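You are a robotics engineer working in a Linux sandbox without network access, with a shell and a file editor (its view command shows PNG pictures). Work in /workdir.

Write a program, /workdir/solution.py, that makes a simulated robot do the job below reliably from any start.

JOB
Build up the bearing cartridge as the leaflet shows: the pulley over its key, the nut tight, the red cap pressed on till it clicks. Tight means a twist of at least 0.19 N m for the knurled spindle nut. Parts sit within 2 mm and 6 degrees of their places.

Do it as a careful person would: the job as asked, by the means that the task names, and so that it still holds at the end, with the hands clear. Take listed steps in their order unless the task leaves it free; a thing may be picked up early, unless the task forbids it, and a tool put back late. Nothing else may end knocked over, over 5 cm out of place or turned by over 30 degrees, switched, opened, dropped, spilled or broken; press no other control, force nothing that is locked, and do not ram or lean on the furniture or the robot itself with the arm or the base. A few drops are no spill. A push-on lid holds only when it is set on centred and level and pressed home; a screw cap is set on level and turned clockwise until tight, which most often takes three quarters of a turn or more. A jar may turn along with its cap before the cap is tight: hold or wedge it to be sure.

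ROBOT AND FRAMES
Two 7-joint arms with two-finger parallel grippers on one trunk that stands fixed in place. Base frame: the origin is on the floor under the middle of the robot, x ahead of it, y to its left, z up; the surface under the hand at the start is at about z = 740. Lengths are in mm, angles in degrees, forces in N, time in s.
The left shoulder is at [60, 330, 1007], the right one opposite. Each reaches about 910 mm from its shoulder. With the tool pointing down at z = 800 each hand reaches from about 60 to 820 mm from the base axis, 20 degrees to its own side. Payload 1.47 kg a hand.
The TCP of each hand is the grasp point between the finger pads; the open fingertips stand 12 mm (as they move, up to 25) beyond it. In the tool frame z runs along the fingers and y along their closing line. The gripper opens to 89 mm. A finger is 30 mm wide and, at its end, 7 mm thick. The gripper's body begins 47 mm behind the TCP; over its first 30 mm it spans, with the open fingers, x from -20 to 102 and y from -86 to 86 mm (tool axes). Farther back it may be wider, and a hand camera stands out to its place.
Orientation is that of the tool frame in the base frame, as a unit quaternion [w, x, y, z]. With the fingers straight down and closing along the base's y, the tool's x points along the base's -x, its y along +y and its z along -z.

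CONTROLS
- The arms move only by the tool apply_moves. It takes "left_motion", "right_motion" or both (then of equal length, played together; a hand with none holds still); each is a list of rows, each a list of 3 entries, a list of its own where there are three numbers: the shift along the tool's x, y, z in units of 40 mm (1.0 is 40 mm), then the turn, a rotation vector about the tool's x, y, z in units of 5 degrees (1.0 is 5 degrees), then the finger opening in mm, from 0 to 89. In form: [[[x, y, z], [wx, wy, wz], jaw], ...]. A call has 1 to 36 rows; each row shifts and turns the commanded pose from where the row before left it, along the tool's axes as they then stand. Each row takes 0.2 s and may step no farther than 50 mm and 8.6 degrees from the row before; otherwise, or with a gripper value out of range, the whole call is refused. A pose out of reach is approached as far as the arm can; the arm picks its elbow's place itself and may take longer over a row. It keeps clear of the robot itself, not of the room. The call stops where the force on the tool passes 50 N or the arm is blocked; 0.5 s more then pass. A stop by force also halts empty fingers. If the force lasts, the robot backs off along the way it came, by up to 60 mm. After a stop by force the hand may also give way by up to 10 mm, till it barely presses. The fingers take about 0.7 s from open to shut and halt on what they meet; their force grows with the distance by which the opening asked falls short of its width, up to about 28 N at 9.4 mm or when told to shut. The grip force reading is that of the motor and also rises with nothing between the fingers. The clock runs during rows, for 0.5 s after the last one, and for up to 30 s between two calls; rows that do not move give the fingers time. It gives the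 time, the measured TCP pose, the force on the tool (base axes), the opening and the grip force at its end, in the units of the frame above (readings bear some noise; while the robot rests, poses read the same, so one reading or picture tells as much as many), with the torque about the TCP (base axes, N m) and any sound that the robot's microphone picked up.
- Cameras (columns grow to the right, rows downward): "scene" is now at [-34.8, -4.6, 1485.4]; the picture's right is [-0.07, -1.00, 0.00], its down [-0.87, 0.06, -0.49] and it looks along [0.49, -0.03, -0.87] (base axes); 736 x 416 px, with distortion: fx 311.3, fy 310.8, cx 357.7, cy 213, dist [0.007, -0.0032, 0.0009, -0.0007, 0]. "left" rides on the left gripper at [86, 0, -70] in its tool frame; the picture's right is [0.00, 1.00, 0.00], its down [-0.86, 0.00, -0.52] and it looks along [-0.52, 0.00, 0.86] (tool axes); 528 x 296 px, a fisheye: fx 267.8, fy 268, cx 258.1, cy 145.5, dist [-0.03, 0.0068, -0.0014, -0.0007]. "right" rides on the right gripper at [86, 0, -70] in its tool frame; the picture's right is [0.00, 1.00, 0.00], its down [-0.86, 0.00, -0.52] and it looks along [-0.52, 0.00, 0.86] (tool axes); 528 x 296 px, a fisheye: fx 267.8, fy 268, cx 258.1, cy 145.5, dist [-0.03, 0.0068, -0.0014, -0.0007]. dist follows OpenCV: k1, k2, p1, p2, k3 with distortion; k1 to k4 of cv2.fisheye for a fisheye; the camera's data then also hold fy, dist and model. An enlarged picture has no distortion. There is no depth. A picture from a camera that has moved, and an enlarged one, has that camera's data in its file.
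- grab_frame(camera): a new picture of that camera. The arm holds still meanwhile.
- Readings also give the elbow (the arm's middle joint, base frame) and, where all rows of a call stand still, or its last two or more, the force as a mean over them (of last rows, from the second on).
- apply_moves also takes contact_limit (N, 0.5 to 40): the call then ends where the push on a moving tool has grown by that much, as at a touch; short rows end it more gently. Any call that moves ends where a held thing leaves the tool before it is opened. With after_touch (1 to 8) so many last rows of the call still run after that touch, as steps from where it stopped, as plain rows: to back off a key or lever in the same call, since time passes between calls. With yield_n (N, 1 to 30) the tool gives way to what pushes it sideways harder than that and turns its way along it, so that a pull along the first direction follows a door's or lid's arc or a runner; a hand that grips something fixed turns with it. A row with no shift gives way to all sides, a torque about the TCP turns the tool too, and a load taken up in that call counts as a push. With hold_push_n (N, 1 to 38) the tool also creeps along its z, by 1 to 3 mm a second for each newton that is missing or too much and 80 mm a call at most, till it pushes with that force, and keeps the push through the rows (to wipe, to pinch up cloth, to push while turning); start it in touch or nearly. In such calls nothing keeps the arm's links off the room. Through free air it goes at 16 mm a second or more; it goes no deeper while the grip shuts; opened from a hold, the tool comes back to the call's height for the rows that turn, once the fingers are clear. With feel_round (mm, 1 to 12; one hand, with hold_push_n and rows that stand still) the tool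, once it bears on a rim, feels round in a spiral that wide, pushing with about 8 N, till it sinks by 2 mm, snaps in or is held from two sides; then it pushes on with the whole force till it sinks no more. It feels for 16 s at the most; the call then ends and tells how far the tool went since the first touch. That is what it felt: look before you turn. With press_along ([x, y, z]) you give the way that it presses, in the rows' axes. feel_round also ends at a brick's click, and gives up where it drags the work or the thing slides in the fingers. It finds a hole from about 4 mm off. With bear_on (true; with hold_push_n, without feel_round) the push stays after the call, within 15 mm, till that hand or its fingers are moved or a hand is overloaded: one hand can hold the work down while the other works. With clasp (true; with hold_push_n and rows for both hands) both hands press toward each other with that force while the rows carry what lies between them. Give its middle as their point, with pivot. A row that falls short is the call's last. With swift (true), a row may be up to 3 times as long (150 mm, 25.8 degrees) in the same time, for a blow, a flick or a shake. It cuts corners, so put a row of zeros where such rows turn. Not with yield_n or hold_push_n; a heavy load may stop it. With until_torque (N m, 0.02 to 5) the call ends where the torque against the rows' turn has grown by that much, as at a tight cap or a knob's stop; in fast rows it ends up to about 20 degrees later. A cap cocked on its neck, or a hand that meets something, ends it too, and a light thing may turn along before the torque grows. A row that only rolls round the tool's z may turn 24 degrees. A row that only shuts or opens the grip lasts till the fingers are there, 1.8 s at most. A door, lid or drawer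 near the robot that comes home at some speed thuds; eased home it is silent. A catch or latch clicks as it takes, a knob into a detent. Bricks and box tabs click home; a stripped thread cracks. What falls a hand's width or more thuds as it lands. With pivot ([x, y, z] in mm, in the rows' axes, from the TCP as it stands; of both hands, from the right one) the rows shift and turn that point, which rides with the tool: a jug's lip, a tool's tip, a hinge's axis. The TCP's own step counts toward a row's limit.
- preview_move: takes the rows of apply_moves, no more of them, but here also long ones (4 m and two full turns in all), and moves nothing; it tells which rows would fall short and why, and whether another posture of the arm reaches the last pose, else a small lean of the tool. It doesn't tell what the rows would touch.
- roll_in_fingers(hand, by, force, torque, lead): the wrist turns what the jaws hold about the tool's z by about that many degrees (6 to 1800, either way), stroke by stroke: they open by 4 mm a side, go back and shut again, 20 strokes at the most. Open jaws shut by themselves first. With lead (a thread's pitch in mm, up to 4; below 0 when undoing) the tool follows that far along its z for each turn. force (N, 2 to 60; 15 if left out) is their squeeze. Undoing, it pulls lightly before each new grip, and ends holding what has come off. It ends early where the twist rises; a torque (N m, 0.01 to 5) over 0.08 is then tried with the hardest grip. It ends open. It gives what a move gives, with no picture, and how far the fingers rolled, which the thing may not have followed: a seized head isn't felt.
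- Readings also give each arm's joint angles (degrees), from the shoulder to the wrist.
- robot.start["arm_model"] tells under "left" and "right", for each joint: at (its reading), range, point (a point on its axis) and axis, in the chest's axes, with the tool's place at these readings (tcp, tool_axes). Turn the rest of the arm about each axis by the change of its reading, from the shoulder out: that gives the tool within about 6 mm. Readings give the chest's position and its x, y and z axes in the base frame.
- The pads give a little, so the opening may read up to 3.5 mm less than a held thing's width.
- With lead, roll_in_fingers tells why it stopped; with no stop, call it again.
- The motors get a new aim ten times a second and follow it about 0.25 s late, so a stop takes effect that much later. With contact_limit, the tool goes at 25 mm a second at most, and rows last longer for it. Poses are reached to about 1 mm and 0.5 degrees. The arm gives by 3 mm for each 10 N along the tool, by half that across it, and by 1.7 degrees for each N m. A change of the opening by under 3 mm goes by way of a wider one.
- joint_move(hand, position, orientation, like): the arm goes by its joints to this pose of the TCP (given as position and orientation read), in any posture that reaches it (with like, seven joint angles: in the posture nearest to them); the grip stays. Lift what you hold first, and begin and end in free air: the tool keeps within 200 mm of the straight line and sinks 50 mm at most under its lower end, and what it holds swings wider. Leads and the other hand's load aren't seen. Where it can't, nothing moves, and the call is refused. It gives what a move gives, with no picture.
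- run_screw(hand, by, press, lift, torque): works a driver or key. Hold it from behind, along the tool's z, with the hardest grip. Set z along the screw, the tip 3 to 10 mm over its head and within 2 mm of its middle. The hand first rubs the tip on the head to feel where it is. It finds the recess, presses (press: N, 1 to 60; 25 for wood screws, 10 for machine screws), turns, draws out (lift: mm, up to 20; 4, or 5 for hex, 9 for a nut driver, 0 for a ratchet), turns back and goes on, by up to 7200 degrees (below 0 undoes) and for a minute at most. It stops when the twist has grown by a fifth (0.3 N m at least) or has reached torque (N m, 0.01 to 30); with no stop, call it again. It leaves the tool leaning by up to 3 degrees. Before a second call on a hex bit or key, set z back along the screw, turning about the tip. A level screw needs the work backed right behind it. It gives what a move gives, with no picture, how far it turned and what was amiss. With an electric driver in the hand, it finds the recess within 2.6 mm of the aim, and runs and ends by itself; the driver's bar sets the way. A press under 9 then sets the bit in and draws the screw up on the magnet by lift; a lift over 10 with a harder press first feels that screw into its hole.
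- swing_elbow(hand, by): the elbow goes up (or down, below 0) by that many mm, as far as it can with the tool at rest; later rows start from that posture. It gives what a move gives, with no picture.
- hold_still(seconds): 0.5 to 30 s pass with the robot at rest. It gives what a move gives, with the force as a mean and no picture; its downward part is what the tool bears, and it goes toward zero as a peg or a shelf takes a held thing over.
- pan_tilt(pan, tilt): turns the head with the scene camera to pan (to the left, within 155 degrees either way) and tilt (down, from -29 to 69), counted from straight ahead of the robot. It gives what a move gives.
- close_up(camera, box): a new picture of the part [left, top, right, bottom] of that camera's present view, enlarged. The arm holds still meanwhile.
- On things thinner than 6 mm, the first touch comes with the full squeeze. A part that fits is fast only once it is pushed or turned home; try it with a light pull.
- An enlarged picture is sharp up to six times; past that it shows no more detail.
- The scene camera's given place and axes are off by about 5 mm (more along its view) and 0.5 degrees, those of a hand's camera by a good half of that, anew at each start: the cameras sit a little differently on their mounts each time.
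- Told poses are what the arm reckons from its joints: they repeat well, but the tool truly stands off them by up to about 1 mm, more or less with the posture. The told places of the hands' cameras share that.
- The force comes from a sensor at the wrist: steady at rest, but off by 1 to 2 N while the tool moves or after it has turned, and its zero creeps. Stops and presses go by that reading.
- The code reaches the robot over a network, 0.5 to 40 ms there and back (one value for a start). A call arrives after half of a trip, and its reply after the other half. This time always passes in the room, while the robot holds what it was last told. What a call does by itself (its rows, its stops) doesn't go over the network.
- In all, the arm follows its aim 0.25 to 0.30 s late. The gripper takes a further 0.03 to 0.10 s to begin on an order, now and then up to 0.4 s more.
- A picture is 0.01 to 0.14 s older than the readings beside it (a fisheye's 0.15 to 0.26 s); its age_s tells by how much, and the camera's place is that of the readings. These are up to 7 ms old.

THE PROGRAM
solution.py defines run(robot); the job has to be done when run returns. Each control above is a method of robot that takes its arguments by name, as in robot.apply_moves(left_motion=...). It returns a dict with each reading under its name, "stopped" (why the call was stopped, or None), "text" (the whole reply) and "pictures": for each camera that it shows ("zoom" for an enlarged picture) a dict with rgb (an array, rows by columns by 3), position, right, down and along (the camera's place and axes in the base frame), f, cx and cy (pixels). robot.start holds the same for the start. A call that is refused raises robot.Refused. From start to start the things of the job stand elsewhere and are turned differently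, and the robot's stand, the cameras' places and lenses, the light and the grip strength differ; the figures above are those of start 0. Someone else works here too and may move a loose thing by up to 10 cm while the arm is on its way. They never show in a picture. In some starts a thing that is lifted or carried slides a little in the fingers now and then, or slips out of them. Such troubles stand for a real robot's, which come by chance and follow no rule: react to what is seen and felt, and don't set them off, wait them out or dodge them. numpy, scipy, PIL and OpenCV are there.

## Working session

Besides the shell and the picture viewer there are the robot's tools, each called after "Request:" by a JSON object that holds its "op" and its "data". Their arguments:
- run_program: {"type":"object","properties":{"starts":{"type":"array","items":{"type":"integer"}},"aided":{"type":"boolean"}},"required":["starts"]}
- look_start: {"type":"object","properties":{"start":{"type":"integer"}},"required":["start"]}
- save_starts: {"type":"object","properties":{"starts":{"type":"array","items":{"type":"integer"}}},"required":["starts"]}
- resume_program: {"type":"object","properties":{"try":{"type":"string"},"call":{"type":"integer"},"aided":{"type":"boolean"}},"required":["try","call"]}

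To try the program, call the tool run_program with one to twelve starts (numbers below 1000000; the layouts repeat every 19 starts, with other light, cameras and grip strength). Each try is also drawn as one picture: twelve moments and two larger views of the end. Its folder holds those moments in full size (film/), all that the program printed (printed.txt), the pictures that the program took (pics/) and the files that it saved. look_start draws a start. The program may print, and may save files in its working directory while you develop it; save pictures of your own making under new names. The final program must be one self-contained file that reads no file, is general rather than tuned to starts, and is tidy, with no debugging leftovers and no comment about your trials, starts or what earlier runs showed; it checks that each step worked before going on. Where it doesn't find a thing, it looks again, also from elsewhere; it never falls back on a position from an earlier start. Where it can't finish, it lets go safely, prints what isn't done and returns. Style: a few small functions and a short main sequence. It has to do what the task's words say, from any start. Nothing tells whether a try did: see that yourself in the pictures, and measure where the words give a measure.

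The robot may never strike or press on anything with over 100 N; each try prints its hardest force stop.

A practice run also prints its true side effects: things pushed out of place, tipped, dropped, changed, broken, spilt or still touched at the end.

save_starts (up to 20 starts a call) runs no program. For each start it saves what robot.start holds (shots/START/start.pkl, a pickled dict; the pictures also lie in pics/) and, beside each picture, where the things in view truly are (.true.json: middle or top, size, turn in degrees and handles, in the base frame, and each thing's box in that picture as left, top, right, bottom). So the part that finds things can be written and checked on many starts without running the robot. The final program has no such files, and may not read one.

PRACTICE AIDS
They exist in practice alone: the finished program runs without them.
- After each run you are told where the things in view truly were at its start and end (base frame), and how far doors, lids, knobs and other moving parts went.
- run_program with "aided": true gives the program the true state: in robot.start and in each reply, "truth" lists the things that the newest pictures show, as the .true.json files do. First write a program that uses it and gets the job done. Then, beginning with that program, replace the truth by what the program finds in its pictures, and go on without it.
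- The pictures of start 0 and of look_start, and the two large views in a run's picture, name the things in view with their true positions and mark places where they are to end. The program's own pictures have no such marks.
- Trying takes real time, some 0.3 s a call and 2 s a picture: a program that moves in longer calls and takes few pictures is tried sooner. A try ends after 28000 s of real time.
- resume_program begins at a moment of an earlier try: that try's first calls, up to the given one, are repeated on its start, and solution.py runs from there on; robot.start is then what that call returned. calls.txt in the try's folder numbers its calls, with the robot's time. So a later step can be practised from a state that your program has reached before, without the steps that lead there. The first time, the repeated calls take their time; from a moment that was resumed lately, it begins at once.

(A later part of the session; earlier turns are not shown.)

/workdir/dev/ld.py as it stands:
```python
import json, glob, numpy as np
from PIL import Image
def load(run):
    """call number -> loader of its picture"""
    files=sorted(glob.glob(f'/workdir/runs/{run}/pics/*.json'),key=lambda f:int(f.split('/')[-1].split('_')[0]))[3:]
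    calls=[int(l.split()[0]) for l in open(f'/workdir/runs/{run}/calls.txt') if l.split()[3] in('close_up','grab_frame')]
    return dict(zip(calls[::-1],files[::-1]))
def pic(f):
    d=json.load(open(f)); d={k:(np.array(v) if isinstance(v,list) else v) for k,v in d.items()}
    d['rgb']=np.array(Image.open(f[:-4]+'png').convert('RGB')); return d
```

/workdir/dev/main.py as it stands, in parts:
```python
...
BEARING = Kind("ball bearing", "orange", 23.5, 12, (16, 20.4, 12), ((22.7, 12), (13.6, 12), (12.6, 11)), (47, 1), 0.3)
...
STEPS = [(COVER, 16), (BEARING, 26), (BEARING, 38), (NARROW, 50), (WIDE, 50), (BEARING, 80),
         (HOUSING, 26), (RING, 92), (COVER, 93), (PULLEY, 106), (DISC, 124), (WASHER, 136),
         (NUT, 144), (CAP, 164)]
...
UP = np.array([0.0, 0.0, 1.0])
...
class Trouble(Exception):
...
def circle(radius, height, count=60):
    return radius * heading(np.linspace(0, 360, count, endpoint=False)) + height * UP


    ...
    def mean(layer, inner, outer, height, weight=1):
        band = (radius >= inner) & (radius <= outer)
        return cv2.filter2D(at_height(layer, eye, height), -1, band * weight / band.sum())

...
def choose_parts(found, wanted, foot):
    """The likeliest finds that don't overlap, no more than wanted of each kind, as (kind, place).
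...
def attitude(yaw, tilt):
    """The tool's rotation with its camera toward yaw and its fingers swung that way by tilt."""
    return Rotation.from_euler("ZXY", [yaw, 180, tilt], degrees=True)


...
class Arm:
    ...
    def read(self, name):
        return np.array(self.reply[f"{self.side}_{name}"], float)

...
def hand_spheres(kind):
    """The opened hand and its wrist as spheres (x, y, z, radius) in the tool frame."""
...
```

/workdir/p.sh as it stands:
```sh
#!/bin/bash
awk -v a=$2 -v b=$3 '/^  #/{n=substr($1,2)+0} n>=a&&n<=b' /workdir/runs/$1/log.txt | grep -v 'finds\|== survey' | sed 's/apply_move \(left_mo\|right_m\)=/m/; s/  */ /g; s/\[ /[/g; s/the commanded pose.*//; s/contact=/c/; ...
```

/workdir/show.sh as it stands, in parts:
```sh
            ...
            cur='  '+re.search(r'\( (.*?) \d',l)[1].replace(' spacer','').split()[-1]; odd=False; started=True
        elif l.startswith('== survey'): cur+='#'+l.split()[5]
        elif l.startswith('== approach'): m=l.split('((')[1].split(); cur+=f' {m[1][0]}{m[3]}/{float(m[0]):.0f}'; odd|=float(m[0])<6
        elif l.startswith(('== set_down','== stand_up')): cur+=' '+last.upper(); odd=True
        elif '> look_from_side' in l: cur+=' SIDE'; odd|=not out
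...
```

```bash
cd /workdir; for r in 025_start24 025_start32 022_start26 025_start44 025_start46 022_start33; do echo "--- $r"; grep -B4 "mount TROUBLE.*not where" runs/$r/log.txt | grep "locate\|approach" | sed 's/  */ /g' | cut -c1-170;  grep -A40 "mount TROUBLE.*not where" runs/$r/log.txt | grep "== approach" | head -1| sed 's/  */ /g' | cut -c1-170; done; ./p.sh 025_start44 110 124 150; ./p.sh 025_start44 436 452 150
```

```text
--- 025_start24
 > locate (pic end cap [641. 24. 740.] (12 12 0)) -> ([640.2 24.5 740. ] 0.00 0.43)
 > locate (pic end cap [640.2 24.5 740. ] (5 5 0)) -> ([638.2 21.1 740. ] 0.00 0.09)
== approach ((14.78 right -128.40 0 35.87 0) end cap [645. -37. 740.]) () real 2189
--- 025_start32
 > locate (pic end cap [608. -53. 740.] (12 12 0)) -> ([607.5 -53.9 740. ] 0.00 0.50)
 > locate (pic end cap [607.5 -53.9 740. ] (5 5 0)) -> ([612. -50.3 740. ] 0.00 0.08)
== approach ((8.15 right -40.06 63 -0.26 63) end cap [615. 16. 740.]) () real 2124
--- 022_start26
 > locate (pic end cap [599. 10. 740.] (12 12 0)) -> ([601.1 10.8 740. ] 0.00 0.40)
 > locate (pic end cap [601.1 10.8 740. ] (5 5 0)) -> ([606.2 14.3 740. ] 0.00 0.08)
== approach ((12.66 left 55.51 0 -30.99 0) end cap [576. 95. 740.]) () real 1573
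--- 025_start44
 > locate (pic ball bearing [517. 502. 740.] (12 12 0)) -> ([516.8 499.7 740. ] 0.00 0.69)
 > locate (pic ball bearing [516.8 499.7 740. ] (5 5 0)) -> ([513.2 502. 740. ] 0.00 0.07)
== approach ((23.35 left 115.99 63 37.74 63) ball bearing [465. 583. 740.]) () real 543
--- 025_start46
 > locate (pic encoder disc [ 469. -140. 740.] (12 12 0)) -> ([ 471.3 -140.4 740. ] 0.00 0.49)
 > locate (pic encoder disc [ 471.3 -140.4 740. ] (5 5 0)) -> ([ 467.2 -137.6 740. ] 0.00 0.05)
== approach ((23.07 right -21.53 0 42.55 0) encoder disc [ 548. -167. 740.]) () real 1886
--- 022_start33
 > locate (pic thrust washer [ 270. -160. 740.] (12 12 0)) -> ([ 270. -158.1 740. ] 0.00 0.49)
 > locate (pic thrust washer [ 270. -158.1 740. ] (5 5 0)) -> ([ 274.2 -161.1 740. ] 0.00 0.07)
== approach ((23.73 left -58.70 0 -39.19 0) thrust washer [316. -91. 740.]) () real 1106
 #110 m7 c8 p[444.3 82.3 885. ] F[0. -0.1 -0.8] w46.4 
 #111 m7 c8 p[443.7 81.7 865. ] F[-0.3 0.5 -1.1] w46.4 
 #112 m7 c8 p[443.8 82.1 844.9] F[-0.2 -0.2 -0.9] w46.4 
 #113 m7 c8 p[443.6 81.9 825.1] F[-0.1 0.2 -0.7] w46.4 
 #114 m7 c8 p[443.6 82.2 804.4] F[0.8 -0.5 -0.9] w46.4 
 #115 m6 c8 p[443.8 81.9 790.7] F[-1.3 0.5 2.9] w46.4 
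 #116 m1 p[444.3 81.7 789.3] F[0. 0.3 0. ] w58.0 
 > mount ( ball bearing 26 None) -> True
 #117 m1 p[444.2 81.7 789.4] F[0. 0.1 -0.1] w58.0 
 #118 m6 p[444.6 82. 956.9] F[-0.1 0. -0.1] w58.0 
 #119 m13 p[440.3 71. 964.8] F[0.5 1.9 0.2] w58.0 q[19 -2 15 119 1 62 -74]
 #120 m1 p[440.2 71. 964.8] F[0.3 2.1 0. ] w88.8 
 #122 m2 p[419.5 65.8 1020. ] F[0.4 2.4 -0.1] w88.8 
 #123 joint_move p[400.2 330.6 1220.1] F[1.3 1.4 0.4] w88.8 q[-1 -19 0 94 0 105 0]
 > locate (pic spindle [440.3 71. 739.6] (8 8 0)) -> ([440.3 70.8 739.6] 0.00 0.45)
 > key_direction ((pic) [440.3 70.8 739.6] arr arr) -> 180.00
 presence ball bearing 0.48 of 0.3
 > find_on_spindle ( ball bearing 26) -> [440.3 70.8 765.6]
== mount ( ball bearing 38 None) () real 404
== approach ((6.56 left 74.62 63 37.74 63) ball bearing [517. 502. 740.]) () real 423

 #436 m1 p[444.2 83.6 946.8] F[-0.2 0.1 -0.8] w32.0 
 #437 m1 p[444.6 84.4 946.5] F[0. 0.1 -0.4] w32.0 
 > line_up ( (24.01 left -96.73 63 -106.26 63) brass ring) -> [440.4 70.9 739.6]
== slide_on (left brass ring [440.4 70.9 831.6]) () real 1284
 #438 m7 c8 p[444.2 84.7 925.8] F[0.3 -0.1 -0.3] w32.0 
 #439 m7 c8 p[445. 83.3 906.4] F[0. 0.1 -0.3] w32.0 
 #440 m7 c8 p[444.7 83.7 886.2] F[-0.2 0. 0.1] w32.0 
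 #441 m7 c8 p[444.3 84.4 865.6] F[0.5 -2. -0.3] w32.0 
 #442 m4 c8 p[444.5 84.2 858.3] F[-0.8 -0.1 2.5] w32.0 
 #443 m1 p[444.5 84.3 857.3] F[-0.1 0. 0.1] w43.9 
 > mount ( brass ring 92 None) -> True
 #444 m1 p[444.5 84.3 857.4] F[-0.1 -0.2 0.1] w43.9 
 #445 m4 p[444.1 83.9 958.9] F[-0.1 -0.2 -0.6] w43.9 
 #446 m13 p[440.9 70.2 964.8] F[0.9 1.9 0.5] w43.9 q[27 -1 7 119 0 62 -74]
 #447 m1 p[440.7 70. 964.7] F[0.8 1.9 0.3] w88.8 
 #449 m2 p[419.6 67.1 1020.3] F[0.3 1.8 0.4] w88.8 
 #450 joint_move p[400. 330.6 1220.2] F[1.5 1.2 0.1] w88.8 q[1 -19 -1 94 0 106 0]
 > locate (pic spindle [440.3 71. 739.6] (8 8 0)) -> ([440.6 71.1 739.6] 0.00 0.38)
 > key_direction ((pic) [440.6 71.1 739.6] arr arr) -> 180.00
 presence brass ring 0.36 of 0.27
 > find_on_spindle ( brass ring 92) -> [440.6 71.1 831.6]
== mount ( bearing cover 93 None) () real 1321
== approach ((15.19 right 107.28 63 100.47 63) bearing cover [269. 124. 740.]) () real 1330
```

```bash
cd /workdir; grep -n "on its way down" runs/025_start44/log.txt | cut -c1-120; grep -B12 -A3 "!! grasp TROUBLE.*on its way down" runs/025_start44/log.txt | sed 's/apply_move \(left_mo\|right_m\)=/m/; s/  */ /g' | cut -c1-160; grep "== approach" runs/025_start44/log.txt | sed 's/  */ /g' | cut -c1-120
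```

```text
186:!! grasp TROUBLE the left arm met something on its way down to the ball bearing
187:!! mount TROUBLE the left arm met something on its way down to the ball bearing
594:!! grasp TROUBLE the right arm met something on its way down to the bearing cover
595:!! mount TROUBLE the right arm met something on its way down to the bearing cover
 #130 m4 t=204 p[514.3 490.7 855.5] F[0.7 1.6 1.8] w60.8 g0.1
 #131 m1 t=205 p[513.9 490.8 855.5] F[0.7 1.5 1.6] w60.8 g0.0
 > locate (pic ball bearing [517. 502. 740.] (12 12 0)) -> ([516.8 499.4 740. ] 0.00 0.59)
 #133 m3 t=207 p[513.2 488.1 787.2] F[0.7 1.8 1.6] w60.8 g0.0
 #134 m1 t=207 p[512.8 487.8 787.1] F[0.8 1.6 1.7] w60.8 g0.0
 > locate (pic ball bearing [516.8 499.4 740. ] (5 5 0)) -> ([516.7 499.5 740. ] 0.00 0.61)
== grasp (left ball bearing [516.7 499.5 740. ]) () real 444
 #136 m1 t=208 p[514. 488.9 786.4] F[0.9 1.5 1.7] w60.8 g0.1
 #137 m1 t=209 p[514.6 487.4 785.3] F[0.8 1.7 1.6] w60.8 g0.1
 #138 m1 t=210 p[513. 488.9 786.4] F[0.9 1.5 1.5] w60.8 g0.0
 #139 m1 t=211 p[513. 487.6 785.2] F[0.8 1.5 1.5] w60.8 g0.0
 #140 m6 contact=5 t=212 p[513.4 487.6 781.3] F[ 0.1 -0.2 0.4] w60.8 g0.0 STOP touch
!! grasp TROUBLE the left arm met something on its way down to the ball bearing
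!! mount TROUBLE the left arm met something on its way down to the ball bearing
 #141 m1 t=213 p[513.4 487.6 781.4] F[ 0.1 -0.1 0.3] w60.8 g0.0
 #142 m6 t=214 p[512.5 486.9 956.7] F[ 0.1 -0.2 -0.3] w60.8 g0.1
--
 #456 m14 t=694 p[271.8 114.1 956.6] F[ 0.6 -0.1 4. ] w71.6 g0.1 q[ 37 -5 10 141 91 51 -129]
 > approach ((15.19 right 107.28 63 100.47 63) bearing cover [269. 124. 740.]) -> right
 #457 m4 t=695 p[272. 114.2 854.5] F[ 0.6 -0.1 4.1] w71.6 g0.0
 #458 m1 t=696 p[271.9 114.2 854.5] F[0.5 0. 4.1] w71.6 g0.0
 > locate (pic bearing cover [269. 124. 740.] (12 12 0)) -> ([268.9 123.8 740. ] 0.00 0.67)
 #460 m3 t=697 p[271.3 114.6 784.7] F[ 0.6 -0.1 3.9] w71.6 g0.0
 #461 m1 t=698 p[271.3 114.7 784.8] F[ 0.5 -0.2 4.2] w71.6 g0.1
 > locate (pic bearing cover [268.9 123.8 740. ] (5 5 0)) -> ([269. 123.7 740. ] 0.00 0.66)
== grasp (right bearing cover [269. 123.7 740. ]) () real 1353
 #463 m1 t=699 p[272.6 113.4 782.9] F[0.5 0. 4.1] w71.6 g0.1
 #464 m1 t=699 p[271.7 114.5 782.8] F[0.4 0. 4.2] w71.6 g0.0
 #465 m5 contact=5 t=701 p[272.1 113.9 770.1] F[-0.4 0.2 0.5] w71.6 g0.0 STOP touch
!! grasp TROUBLE the right arm met something on its way down to the bearing cover
!! mount TROUBLE the right arm met something on its way down to the bearing cover
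 #466 m1 t=702 p[272.1 113.9 770.1] F[0.1 0.4 0.6] w71.6 g0.0
 #467 m7 t=704 p[272. 113.8 956.5] F[0.1 0. 0. ] w71.6 g0.2
== approach ((21.77 left -0.31 63 37.74 63) bearing cover [494. -65. 740.]) () real 161
== approach ((23.26 left -138.22 63 -106.26 63) ball bearing [ 238. -225. 740.]) () real 300
== approach ((6.56 left 74.62 63 37.74 63) ball bearing [517. 502. 740.]) () real 423
== approach ((23.79 left 20.62 0 7.55 0) ball bearing [517. 502. 740.]) () real 482
== approach ((23.35 left 115.99 63 37.74 63) ball bearing [465. 583. 740.]) () real 543
== approach ((7.43 left -108.18 63 -106.26 63) narrow spacer [299. -87. 740.]) () real 660
== approach ((23.85 left 94.75 63 37.74 63) wide spacer [476. 409. 740.]) () real 778
== approach ((21.92 left -10.88 0 21.79 0) ball bearing [315. 281. 740.]) () real 891
== approach ((23.93 left -92.21 63 -106.26 63) ball bearing [470.6 270.8 739.9]) () real 948
== approach ((23.88 right -48.16 63 -7.53 63) spindle housing [ 498. -189. 740.]) () real 1040
== approach ((23.12 left -20.83 0 -43.73 0) brass ring [386. 206. 740.]) () real 1181
== approach ((24.01 left -96.73 63 -106.26 63) brass ring [470.6 190.8 739.9]) () real 1239
== approach ((15.19 right 107.28 63 100.47 63) bearing cover [269. 124. 740.]) () real 1330
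== approach ((6.50 right 131.28 63 100.47 63) bearing cover [269. 124. 740.]) () real 1391
== approach ((23.30 left -54.83 0 -34.26 0) toothed pulley [270. 32. 740.]) () real 1490
== approach ((23.08 right 18.98 0 46.47 0) encoder disc [ 403. -212. 740.]) () real 1626
== approach ((17.50 left -163.66 0 -34.26 0) thrust washer [527. 19. 740.]) () real 1712
== approach ((23.09 right 32.59 0 46.47 0) spindle nut [ 390. -119. 740.]) () real 1799
== approach ((19.83 left 17.45 0 -34.22 0) end cap [305. 407. 740.]) () real 2288
```

```bash
cd /workdir; python3 - <<'E'
import glob,re
import numpy as np
g=lambda l,k:np.array([float(x) for x in re.search(k+r'\[(.*?)\]',l)[1].split()])
rows=[]
for r in sorted(glob.glob('runs/02[2-5]_*')):
    L=open(r+'/log.txt').read().splitlines(); ap=''
    T={int(l.split()[0]):float(l.split()[1]) for l in open(r+'/calls.txt')}
    for i,l in enumerate(L):
        if l.startswith('== approach'): ap=re.sub(' +',' ',l[13:]).split(' () ')[0]
        if 'contact=5' in l and L[i-1].startswith('  #'):
            a,b=g(L[i-1],'F'),g(l,'F'); n=int(l.split()[0][1:])
            if 'STOP' in l: print(r[5:],l.split()[0],l.split()[2],ap,a,b,'z',g(L[i-1],'p')[2],g(l,'p')[2],'dt',round(T.get(n,0)-T.get(n-1,0),1))
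            else: rows.append((np.linalg.norm(a),np.linalg.norm(b),np.linalg.norm(a-b)))
rows=np.array(rows); print(len(rows),np.percentile(rows,[50,90,99,100],axis=0))
E
```

```text
022_start23 #504 left_mo=5 (17.33 left -4.07 63 14.17 63) bearing cover [ 473. -200. 740.]) [-1.5  1.9 -1. ] [-0.2  0.   0. ] z 783.1 769.6 dt 1.7
022_start23 #525 left_mo=5 (15.40 left 19.87 63 14.17 63) bearing cover [ 473. -201. 740.]) [ 0.   0.6 -0.8] [-0.1  0.1 -0.1] z 783.3 768.6 dt 1.9
022_start33 #170 left_mo=6 (17.17 left 96.42 63 26.81 63) ball bearing [464. 419. 740.]) [ 0.1 -0.8  0.2] [-0.1  0.2  0.2] z 785.4 769.4 dt 1.8
022_start33 #199 left_mo=6 (16.22 left 72.42 63 26.81 63) ball bearing [464. 419. 740.]) [0.1 0.  0.2] [ 0.3 -0.1 -0.1] z 785.3 769.9 dt 1.9
025_start44 #140 left_mo=6 (6.56 left 74.62 63 37.74 63) ball bearing [517. 502. 740.]) [0.8 1.5 1.5] [ 0.1 -0.2  0.4] z 785.2 781.3 dt 1.3
025_start44 #465 right_m=5 (15.19 right 107.28 63 100.47 63) bearing cover [269. 124. 740.]) [0.4 0.  4.2] [-0.4  0.2  0.5] z 782.8 770.1 dt 1.6
332 [[0.58735158 0.24494897 0.678233  ]
 [2.32910624 0.4472136  2.3351616 ]
 [4.10332833 0.65859718 4.19202587]
 [5.65154846 0.94339811 5.7       ]]
```

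```bash
cd /workdir; grep "finds" runs/025_start44/log.txt | sed -n '1p;4p;5p;6p' | cut -c1-900; ./p.sh 025_start44 124 131 170; ./p.sh 025_start44 451 458 170; cd dev; python3 - <<'E'
from ld import *
from PIL import Image
L=load('025_start44')
ks=[125,132,135,454,459,462]
ims=[Image.open(L[k][:-4]+'png').convert('RGB') for k in ks[:12]]
W=Image.new('RGB',(1800,760))
for i,m in enumerate(ims):
    m.thumbnail((600,380)); W.paste(m,(i%3*600,i//3*380))
W.save('/tmp/a.png')
E
```

```text
   finds spindle:0.78@440,79
   finds spindle_housing:0.86@500,-188 encoder_disc:0.34@390,-120 encoder_disc:0.64@403,-212 spindle_nut:0.77@390,-119 spindle_nut:0.37@400,-214 wide_spacer:0.34@354,-565 wide_spacer:0.77@475,409 ball_bearing:0.85@315,281 ball_bearing:0.82@517,502 narrow_spacer:0.40@276,-404 narrow_spacer:0.90@299,-87 narrow_spacer:0.64@308,275 narrow_spacer:0.57@503,490 bearing_cover:0.89@269,124 end_cap:0.83@305,407 brass_ring:0.75@386,206 thrust_washer:0.84@527,19 toothed_pulley:0.81@270,32 toothed_pulley:0.34@280,-416 toothed_pulley:0.37@361,-581
   finds spindle_housing:0.85@498,-189 encoder_disc:0.35@390,-120 encoder_disc:0.65@403,-212 encoder_disc:0.32@493,423 spindle_nut:0.76@390,-119 spindle_nut:0.37@402,-213 wide_spacer:0.35@354,-566 wide_spacer:0.78@476,409 ball_bearing:0.85@315,281 ball_bearing:0.83@517,502 narrow_spacer:0.40@272,-407 narrow_spacer:0.91@299,-87 narrow_spacer:0.64@308,275 narrow_spacer:0.58@503,490 bearing_cover:0.89@269,124 end_cap:0.83@305,407 brass_ring:0.75@386,206 thrust_washer:0.84@527,19 toothed_pulley:0.81@270,32 toothed_pulley:0.35@280,-416 toothed_pulley:0.37@361,-581
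   finds spindle_housing:0.86@500,-188 encoder_disc:0.34@390,-120 encoder_disc:0.65@403,-212 encoder_disc:0.31@490,425 spindle_nut:0.76@390,-119 spindle_nut:0.38@400,-214 wide_spacer:0.35@354,-566 wide_spacer:0.78@476,409 ball_bearing:0.87@315,281 ball_bearing:0.81@465,583 narrow_spacer:0.40@276,-404 narrow_spacer:0.90@299,-87 narrow_spacer:0.65@307,274 narrow_spacer:0.46@453,568 bearing_cover:0.88@269,124 end_cap:0.82@305,407 brass_ring:0.76@386,206 thrust_washer:0.83@527,19 toothed_pulley:0.82@270,32 toothed_pulley:0.35@280,-416 toothed_pulley:0.36@361,-581
 #128 m11 p[428.9 78.7 1041.8] F[1.1 1.5 0.3] w60.8 q[2 -7 30 112 4 75 85]
 #129 m16 p[512.9 491. 955.9] F[0.7 1.5 1.7] w60.8 q[-25 -1 27 136 -78 62 129]
 > approach ((6.56 left 74.62 63 37.74 63) ball bearing [517. 502. 740.]) -> left
 #130 m4 p[514.3 490.7 855.5] F[0.7 1.6 1.8] w60.8 
 #131 m1 p[513.9 490.8 855.5] F[0.7 1.5 1.6] w60.8 
 > locate (pic ball bearing [517. 502. 740.] (12 12 0)) -> ([516.8 499.4 740. ] 0.00 0.59)

 #455 m26 p[409.9 -51.8 1039.5] F[-0.1 0.2 4.2] w71.6 q[27 -6 11 112 1 75 -88]
 #456 m14 p[271.8 114.1 956.6] F[0.6 -0.1 4. ] w71.6 q[37 -5 10 141 91 51 -129]
 > approach ((15.19 right 107.28 63 100.47 63) bearing cover [269. 124. 740.]) -> right
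 #457 m4 p[272. 114.2 854.5] F[0.6 -0.1 4.1] w71.6 
 #458 m1 p[271.9 114.2 854.5] F[0.5 0. 4.1] w71.6 
 > locate (pic bearing cover [269. 124. 740.] (12 12 0)) -> ([268.9 123.8 740. ] 0.00 0.67)
```

View /tmp/a.png

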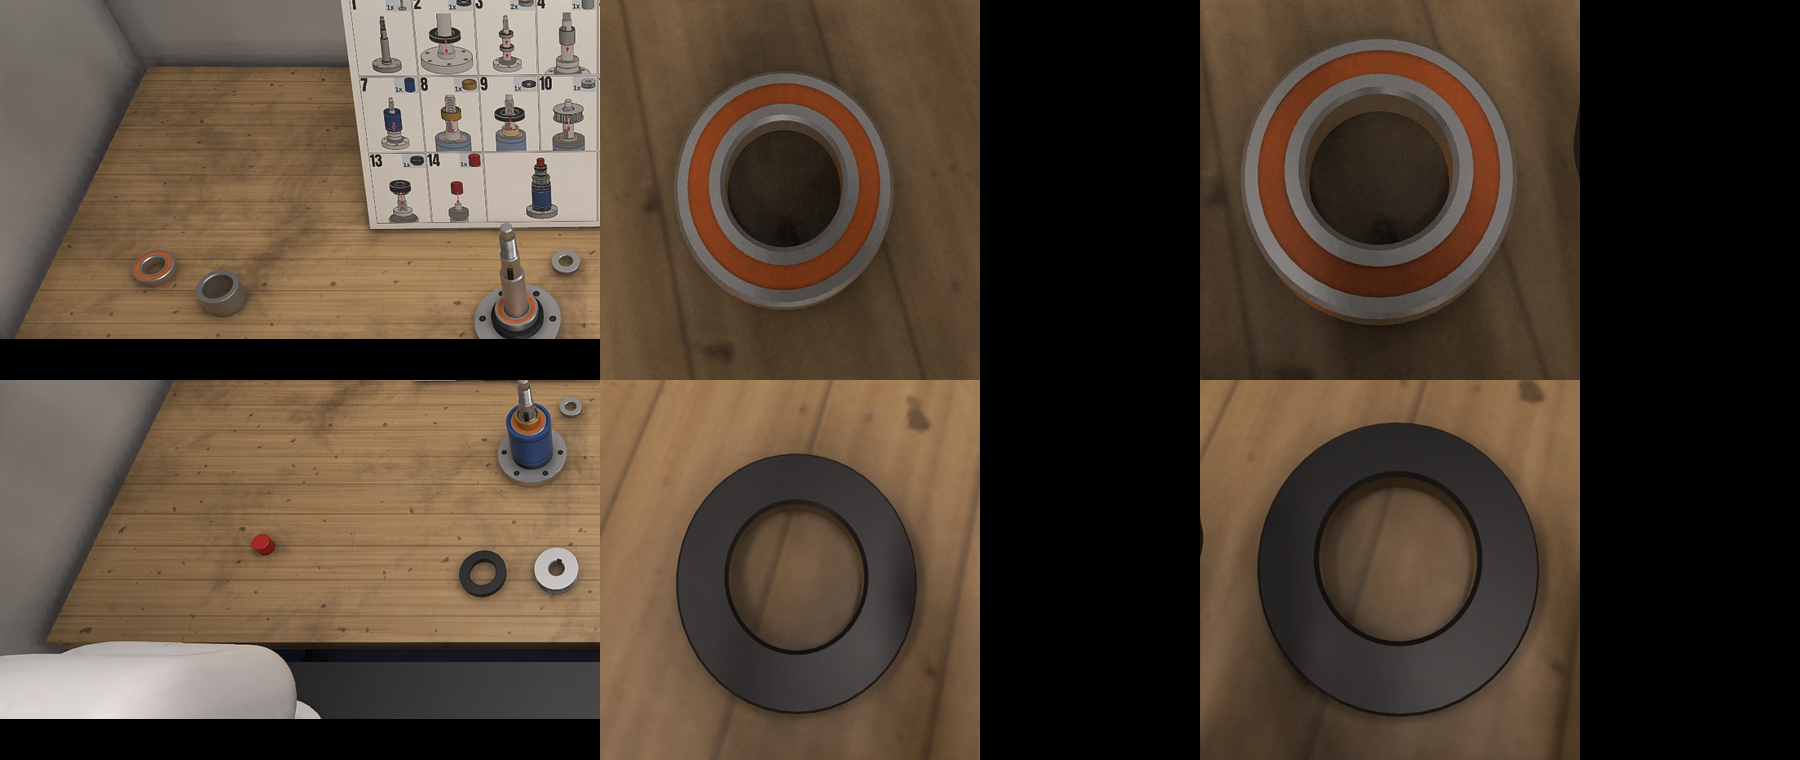

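```bash
cd /workdir/dev; cat > t33.py <<'E'
import glob,re
import numpy as np
from main import *
import matplotlib; matplotlib.use('Agg'); import matplotlib.pyplot as plt
K={k.name.replace(' ','_'):k for k,_ in STEPS}
g=lambda l,k:np.array([float(x) for x in re.search(k+r'\[(.*?)\]',l)[1].split()])
free=[];hit=[]
for r in sorted(glob.glob('../runs/0[12][0-9]_*')):
    try: L=open(r+'/log.txt').read().splitlines()
    except: continue
    ap='';parts=[];first=True
    for i,l in enumerate(L):
        if l.startswith('== survey'): first=True
        if l.startswith('   finds') and first:
            first=False
            f=[(float(v),K[k],np.array([float(x),float(y),740])) for k,v,x,y in re.findall(r'(\w+):([\d.]+)@([-\d]+),([-\d]+)',l) if k in K]
            parts=choose_parts(f,[k for k,_ in STEPS],np.zeros(3))
        if l.startswith('== approach'): ap=l[15:].split()
        if l.startswith('== set_down'): parts=[]
        if 'contact=5' in l and ap and parts:
            try: yaw,tilt=float(ap[2]),float(ap[3])
            except: continue
            if tilt!=63: continue
            p=g(l,'p'); w=float(re.search(r' w([\d.]+)',l)[1])
            for k,c in parts:
                if np.linalg.norm((c-p)[:2])<30: continue
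                pts=attitude(yaw,tilt).inv().apply(c+circle(k.radius,k.height,40)-p)
                pts=pts[(abs(pts[:,1])<100)&(pts[:,0]>-75)&(pts[:,2]<0)]
                if len(pts): (hit if 'STOP' in l else free).append((pts,r[8:]+l.split()[0]+k.name,w))
fig,ax=plt.subplots(2,2,figsize=(16,11))
for a,(y0,y1) in zip(ax.flat,((0,20),(20,40),(40,60),(60,100))):
    for pts,n,w in free:
        m=(abs(pts[:,1])>=y0)&(abs(pts[:,1])<y1); a.plot(pts[m,2],pts[m,0],'.',c='0.6',ms=3)
    for pts,n,w in hit:
        m=(abs(pts[:,1])>=y0)&(abs(pts[:,1])<y1); a.plot(pts[m,2],pts[m,0],'o',label=n,ms=4)
    for x,y,z,rad in hand_spheres(BEARING):
        d=rad**2-(y-(y0+y1)/2)**2
        if d>0: a.add_patch(plt.Circle((z,x),d**.5,fill=False,color='b'))
    a.set_title(f'|y| {y0}-{y1}'); a.set_xlim(-200,0); a.set_ylim(-75,30); a.grid(); a.set_aspect('equal')
ax[0,0].legend(fontsize=7); plt.tight_layout(); plt.savefig('/tmp/a.png',dpi=90)
E
python3 t33.py
```

```text
Traceback (most recent call last):
  File "/workdir/dev/t33.py", line 4, in <module>
    import matplotlib; matplotlib.use('Agg'); import matplotlib.pyplot as plt
    ^^^^^^^^^^^^^^^^^
ModuleNotFoundError: No module named 'matplotlib'
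```

View /tmp/a.png

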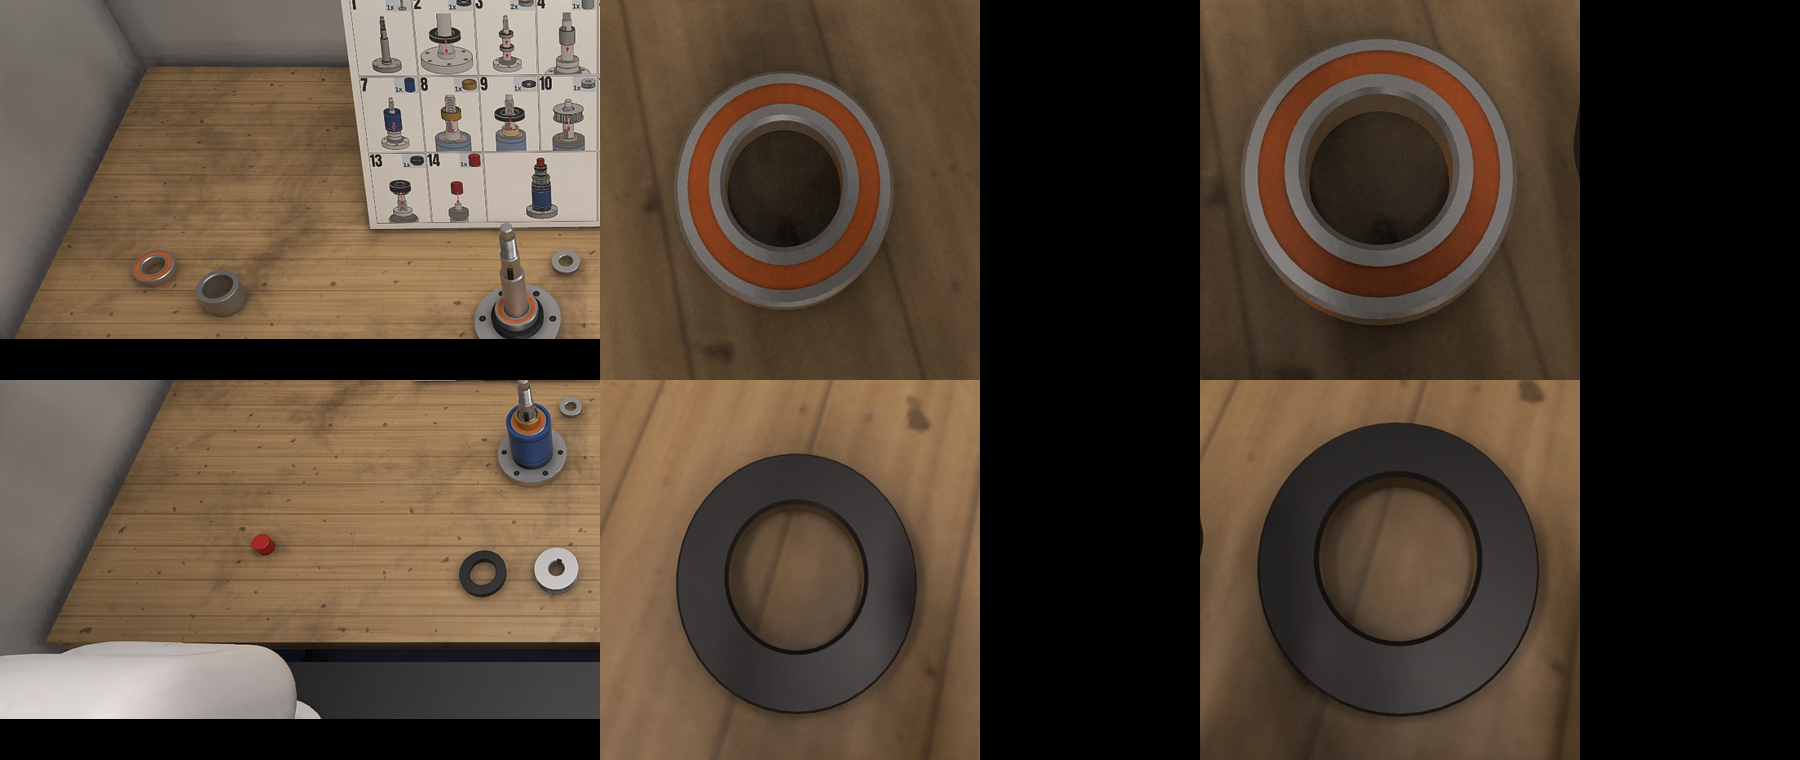

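```bash
cd /workdir/dev; python3 - <<'E'
s=open('t33.py').read()
s=s.replace("import matplotlib; matplotlib.use('Agg'); import matplotlib.pyplot as plt","from PIL import Image, ImageDraw")
s=s[:s.index('fig,ax')]+'''
im=Image.new('RGB',(1640,900),'white'); d=ImageDraw.Draw(im)
cols=['red','green','orange','purple','cyan','magenta','brown','olive','navy','teal','pink','black']
for j,(y0,y1) in enumerate(((0,20),(20,40),(40,60),(60,100))):
    P=lambda z,x:(j%2*820+(z+200)*4,j//2*450+(30-x)*4)
    def dot(z,x,r,c,fill=True): u,v=P(z,x); d.ellipse([u-r,v-r,u+r,v+r],fill=c if fill else None,outline=c)
    for z in range(-200,1,20): d.line([P(z,30),P(z,-75)],fill=(230,230,230)); d.text(P(z,-75),str(z),fill='black')
    for x in range(-70,31,10): d.line([P(-200,x),P(0,x)],fill=(230,230,230)); d.text(P(-200,x),str(x),fill='black')
    d.text(P(-20,28),f'|y| {y0}-{y1}',fill='black')
    for pts,n,w in free:
        for x,y,z in pts:
            if y0<=abs(y)<y1 and z>-200: dot(z,x,1.5,'gray')
    for k,(pts,n,w) in enumerate(hit):
        if j==0: d.text(P(-190,28-3*k),n,fill=cols[k%12])
        for x,y,z in pts:
            if y0<=abs(y)<y1 and z>-200: dot(z,x,3,cols[k%12])
    for x,y,z,rad in hand_spheres(BEARING):
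        q=rad**2-(y-(y0+y1)/2)**2
        if q>0 and x<40 and z>-200: dot(z,x,4*q**.5,'blue',False)
im.save('/tmp/a.png')
'''
open('t33.py','w').write(s)
E
python3 t33.py
```

```text
(no output)
```

View /tmp/a.png

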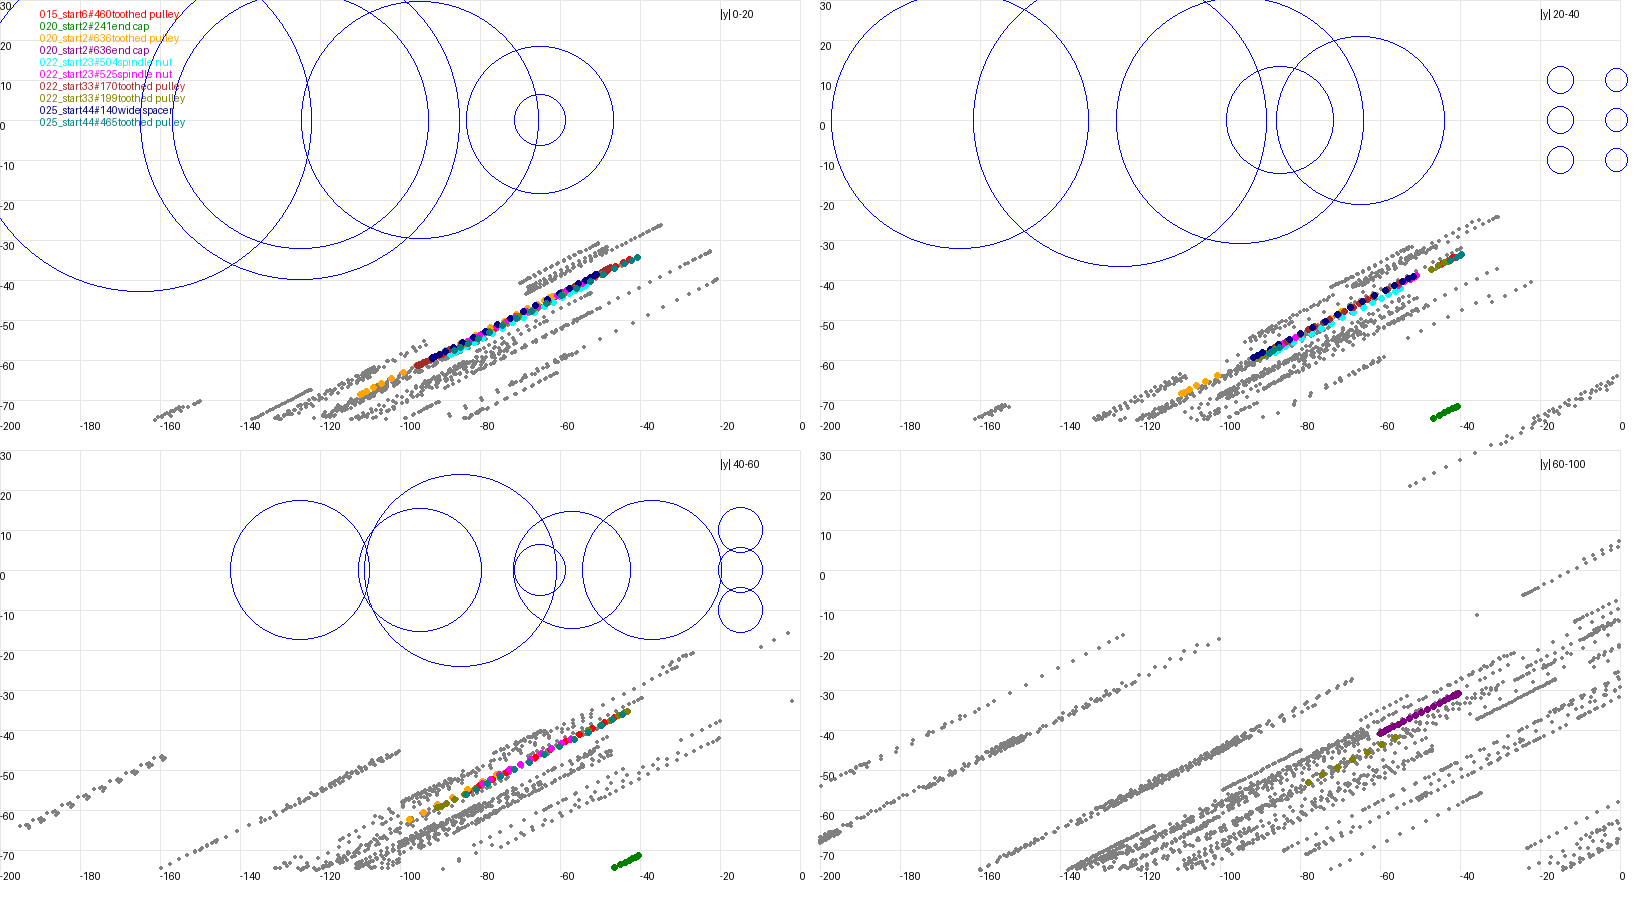

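```bash
cd /workdir/dev; cat > t34.py <<'E'
exec(open('t33.py').read().split("im=Image.new")[0])
def desc(pts):
    h=-(pts@attitude(0,63).inv().apply(UP)).mean(); u=pts@attitude(0,63).inv().apply([1,0,0])
    return h,(u.min()+u.max())/2,(pts[:,1].min()+pts[:,1].max())/2,np.ptp(u)/2
for name,S in(('hit',hit),('free',free)):
    for pts,n,w in S:
        h,u,y,r=desc(pts)
        if h<13 and abs(y)-r<30 and u<-40: print(name,n,'depth %.1f u %.0f y %.0f r %.0f'%(h,u,y,r))
E
python3 t34.py
```

```text
hit 015_start6#460toothed pulley depth 11.7 u -80 y -24 r 27
hit 020_start2#636toothed pulley depth 11.2 u -102 y -17 r 27
hit 022_start23#504spindle nut depth 12.6 u -86 y 14 r 19
hit 022_start23#525spindle nut depth 11.6 u -82 y -27 r 19
hit 022_start33#170toothed pulley depth 11.4 u -86 y -5 r 27
hit 022_start33#199toothed pulley depth 11.9 u -81 y 36 r 27
hit 025_start44#140wide spacer depth 11.3 u -86 y -16 r 23
hit 025_start44#465toothed pulley depth 12.1 u -78 y -26 r 27
free 012_start0#122ball bearing depth 12.8 u -121 y 12 r 17
free 012_start2#104toothed pulley depth 6.9 u -126 y 39 r 25
free 012_start2#345end cap depth 7.0 u -69 y -16 r 11
free 012_start5#114encoder disc depth 12.5 u -101 y 4 r 25
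free 012_start5#165encoder disc depth 12.3 u -134 y -14 r 6
free 012_start6#59narrow spacer depth -6.5 u -174 y 24 r 3
free 012_start8#462toothed pulley depth 7.8 u -137 y 14 r 11
free 012_start8#500spindle nut depth 7.7 u -136 y 9 r 14
free 015_start0#58ball bearing depth 12.3 u -77 y -25 r 23
free 015_start0#106ball bearing depth 12.1 u -122 y 12 r 18
free 015_start2#104toothed pulley depth 6.7 u -126 y 38 r 25
free 015_start2#356end cap depth 6.4 u -68 y -16 r 11
free 015_start6#57narrow spacer depth -6.6 u -173 y 24 r 3
free 015_start8#101ball bearing depth 12.0 u -112 y -39 r 23
free 015_start8#370toothed pulley depth 8.3 u -136 y 13 r 11
free 015_start8#407spindle nut depth 6.7 u -137 y 9 r 14
free 022_start23#57ball bearing depth 11.8 u -124 y -11 r 16
free 022_start23#198toothed pulley depth 6.9 u -151 y -13 r 0
free 022_start26#60wide spacer depth -5.5 u -169 y 11 r 4
free 022_start28#57ball bearing depth 11.5 u -124 y 17 r 16
free 022_start28#84ball bearing depth 12.5 u -122 y 17 r 16
free 022_start28#283end cap depth 4.4 u -72 y 27 r 11
free 022_start30#101spindle nut depth 7.6 u -62 y 2 r 19
free 022_start33#227end cap depth 4.6 u -70 y 15 r 11
free 022_start33#486toothed pulley depth 7.7 u -149 y 24 r 0
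free 022_start33#533spindle nut depth 7.6 u -57 y 39 r 19
free 022_start36#467spindle nut depth 7.8 u -115 y 37 r 19
free 025_start22#71ball bearing depth 12.1 u -126 y -35 r 13
free 025_start24#115encoder disc depth 12.2 u -104 y 4 r 25
free 025_start24#164encoder disc depth 13.0 u -132 y -13 r 6
free 025_start29#141spindle nut depth 7.4 u -149 y 21 r 1
free 025_start31#57ball bearing depth 11.9 u -114 y -2 r 23
free 025_start31#144brass ring depth 11.3 u -80 y 43 r 16
free 025_start32#57ball bearing depth 11.1 u -124 y 37 r 18
free 025_start35#265end cap depth 4.5 u -148 y 6 r 8
free 025_start35#265brass ring depth 10.5 u -66 y -42 r 16
free 025_start38#60ball bearing depth 11.8 u -75 y -24 r 23
free 025_start38#101ball bearing depth 12.9 u -122 y 13 r 17
free 025_start38#142ball bearing depth 12.0 u -118 y -34 r 23
free 025_start40#104toothed pulley depth 7.3 u -125 y 39 r 25
free 025_start40#352toothed pulley depth 9.1 u -95 y 57 r 27
free 025_start40#352end cap depth 7.1 u -66 y -27 r 11
free 025_start44#57narrow spacer depth -6.2 u -173 y 24 r 3
free 025_start46#487spindle nut depth 7.1 u -137 y 9 r 13
```

```bash
cd /workdir; ./p.sh 025_start38 490 560 130 | grep -v "^ >.*approach"
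```

```text
 #490 m16 p[426.2 -53.8 1045.6] F[-0.3 0.6 0.5] w64.0 q[20 -4 17 109 1 75 -25]
 #491 joint_move p[400.3 -328.5 1220.4] F[-0.4 0.7 0.8] w64.0 q[1 -19 -1 93 0 106 0]
== approach ((18.59 left 11.30 0 -39.19 0) toothed pulley [310.2 380. 739.8]) () real 1377
 #492 m11 p[419.1 65.2 1045.1] F[0.1 0.3 0.4] w66.0 q[16 -7 19 111 2 75 -2]
 #493 m12 p[311. 381. 958.1] F[-0.3 0.3 0.3] w66.0 q[-6 -44 -4 155 -3 70 3]
 #494 m4 p[310.3 379.4 856.1] F[0.2 0.1 0.6] w66.0 
 #495 m1 p[310.3 379.5 855.8] F[0. 0.3 0.4] w66.0 
 > locate (pic toothed pulley [310.2 380. 739.8] (12 12 0)) -> ([309.5 381.3 739.8] 0.00 0.61)
 #497 m3 p[309.2 381.9 792. ] F[-0.1 0.1 0.5] w66.0 
 #498 m1 p[309.2 381.9 792.2] F[0. 0.1 0.5] w66.0 
 > locate (pic toothed pulley [309.5 381.3 739.8] (5 5 0)) -> ([309.6 381.2 739.8] 0.00 0.55)
 > keyway_direction (pic [309.6 381.2 739.8]) -> 99.00
 #500 m6 p[310.3 381.3 957.8] F[0. 0.3 0.4] w66.0 
 #501 m1 p[309.5 381.3 958.1] F[0. 0.2 0.4] w66.0 
 #502 m4 p[310.8 381. 855.1] F[0.1 0.2 0.5] w66.0 
 #503 m1 p[310. 380.5 855.4] F[-0.1 0.3 0.3] w66.0 
 > locate (pic toothed pulley [309.6 381.2 739.8] (12 12 0)) -> ([309.9 381.3 739.8] 0.00 0.60)
 #505 m3 p[309.8 381.5 791.8] F[-0.1 0.2 0.5] w66.0 
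 #506 m1 p[309.8 381.6 792. ] F[-0.1 0.1 0.4] w66.0 
 > locate (pic toothed pulley [309.9 381.3 739.8] (5 5 0)) -> ([309.6 381. 739.8] 0.00 0.54)
== grasp (left toothed pulley [309.6 381. 739.8]) () real 1410
 #508 m1 p[310. 381.4 790. ] F[0. 0.1 0.3] w66.0 
 #509 m7 c5 p[309.3 380.6 765.7] F[-0.1 0.1 -0.2] w66.0 
 #510 m1 p[310.2 380.4 765.5] F[-0.2 0.1 0. ] w66.0 
 #511 m1 p[310.3 380.3 765.6] F[0. 0.2 0. ] w52.4 
== line_up ( (18.53 left 11.30 0 90.81 0) toothed pulley) () real 1415
 #512 m7 p[308.9 381.2 957.2] F[0. 0. -0.7] w52.4 
 #513 m16 p[440.4 -41.9 957. ] F[0.1 0. -0.9] w52.4 q[2 17 47 103 -14 66 145]
 #514 m1 p[440.4 -41.9 956.8] F[0. 0. -0.9] w52.4 
 > locate (pic toothed pulley [440.6 -42.3 931.1] (0.70 0.70 0)) -> ([439.9 -40.9 931.1] 0.00 0.41)
 > locate (pic toothed pulley [440.6 -42.3 929.1] (6 6 6)) -> ([440. -42.2 929.9] -0.18 0.45)
 > keyway_direction (pic [439.9 -40.9 931.1]) -> 178.00
 > locate (pic spindle tip [439.9 20.6 739. ] (4 4 0)) -> ([440.2 20.2 739. ] 0.00 0.44)
 #517 m3 p[441. 20.1 956.9] F[0.2 -0.1 -0.7] w52.4 
 #518 m1 p[440.6 18.3 946.6] F[-0.2 -0.3 -0.7] w52.4 
 #519 m1 p[441.5 20. 946. ] F[0. 0.1 -0.9] w52.4 
 #520 m1 p[440.4 18.7 945.6] F[0. -0.1 -1. ] w52.4 
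 #521 m1 p[440.4 20.1 945. ] F[0.2 0. -1. ] w52.4 
 > line_up ( (18.53 left 11.30 0 90.81 0) toothed pulley) -> [440.2 20.2 739. ]
== slide_on (left toothed pulley [440.2 20.2 845. ]) () real 1440
 #522 m7 c8 p[441.7 19.3 924.5] F[-0.3 0.2 -0.7] w52.4 
 #523 m7 c8 p[440.7 18.9 904.6] F[0. 0. -0.7] w52.4 
 #524 m7 c8 p[440.9 19.7 898.5] F[-0.1 -0.1 -0.4] w52.4 STOP touch
 #525 m21 c14 p[440.1 20. 892.2] F[2.4 -1.7 -9.1] w52.4 q[-3 12 44 119 -11 53 140] STOP touch
 #526 m1 p[440.7 19.6 899.7] F[-2.2 2.5 -0.1] w52.4 
 #527 m7 c8 p[440.9 19.4 898.2] F[-0.5 0.6 0. ] w52.4 STOP touch
 #528 m21 c14 p[440.9 19.2 897.6] F[-1.2 0.4 0. ] w52.4 q[-3 12 44 118 -10 54 140] STOP touch
 #529 m1 p[441.1 19.4 898.5] F[-1.7 1.9 -1.4] w52.4 
 #530 m7 c8 p[441.1 19.4 898.1] F[-0.9 0.5 -0.1] w52.4 STOP touch
 #531 m21 c14 p[441.1 19.3 897.9] F[-2.2 2.8 1.1] w52.4 q[-3 12 44 118 -10 54 139] STOP touch
 #532 m1 p[441.5 19.7 899.4] F[-1.4 1.1 -1.2] w52.4 
 #533 m7 c8 p[441.5 19.4 898.8] F[-0.8 0.8 -0.3] w52.4 STOP touch
 #534 m21 c14 p[441.5 19.2 898.4] F[-1.1 0.9 0.4] w52.4 q[-2 12 44 118 -10 54 139] STOP touch
 #535 m1 p[440.4 19.3 900.3] F[-0.1 0. -0.9] w52.4 
 #536 m7 c8 p[440.4 19.4 896.9] F[0. 0.1 -0.8] w52.4 STOP touch
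 #537 m21 c14 p[440.2 19.5 891.9] F[-0.4 0.7 0.1] w52.4 q[-2 12 43 119 -10 53 139] STOP touch
 #538 m1 p[440.2 19.4 892. ] F[-2.9 3.4 -2.8] w52.4 
 #539 m7 c8 p[440.4 19.4 891.9] F[-2.8 3.5 1.3] w52.4 STOP touch
 #540 m21 c14 p[440.3 19.4 891.5] F[-3.7 4. 2. ] w52.4 q[-2 12 43 119 -11 53 140] STOP touch
 #541 m1 p[440.4 19.6 891.6] F[-2.9 0.7 -4.6] w52.4 
 #542 m7 c8 p[440.4 19.6 891.5] F[-3.6 2.2 0.8] w52.4 STOP touch
 #543 m21 c14 p[440.4 19.8 871.3] F[-4.4 -1.1 1.3] w52.4 q[-1 14 42 120 -12 49 141]
 #544 m3 c14 p[440.6 19.9 870.8] F[-5.7 0.2 4.4] w52.4 
 #545 m1 p[440.6 19.9 870.8] F[-0.1 -0.1 0.2] w64.4 
 > mount ( toothed pulley 106 None) -> True
 #546 m1 p[440.6 19.9 870.8] F[0. -0.2 0.1] w64.4 
 #547 m3 p[441.5 21.5 955.4] F[-0.3 0. -0.2] w64.4 
 #548 m1 p[440.3 19.6 965. ] F[0.2 0. -0.1] w64.4 
 #549 m1 p[440.3 19.7 964.9] F[0. 0. 0.1] w88.8 
 #551 m3 p[420.6 67.1 1019.7] F[0. -0.1 -0.1] w88.8 
 #552 joint_move p[399.8 329.9 1219.8] F[0. 0. 0.2] w88.8 q[-2 -19 2 94 1 106 -1]
 > locate (pic spindle [439.9 20.6 739. ] (8 8 0)) -> ([439.8 20.4 739. ] 0.00 0.48)
 > key_direction ((pic) [439.8 20.4 739. ] arr arr) -> 180.00
 presence toothed pulley 0.64 of 0.4
 > find_on_spindle ( toothed pulley 106) -> [440.3 20.4 845.5]
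== mount ( encoder disc 124 None) () real 1602
== approach ((23.76 left -51.02 0 -39.19 0) encoder disc [323. 5. 740.]) () real 1614
 #557 m11 p[421.4 66.1 1050.3] F[0. -0.2 0. ] w43.9 q[13 -7 22 110 2 76 -2]
 #558 m5 p[323.2 4.4 962.8] F[0.1 -0.1 0. ] w43.9 
 #559 m4 p[323.1 4.6 860.4] F[0.1 -0.2 0.2] w43.9 
 #560 m1 p[323.2 4.8 859.5] F[0. 0. 0.1] w43.9 
 > locate (pic encoder disc [323. 5. 740.] (12 12 0)) -> ([321.5 6.2 740. ] 0.00 0.39)
```

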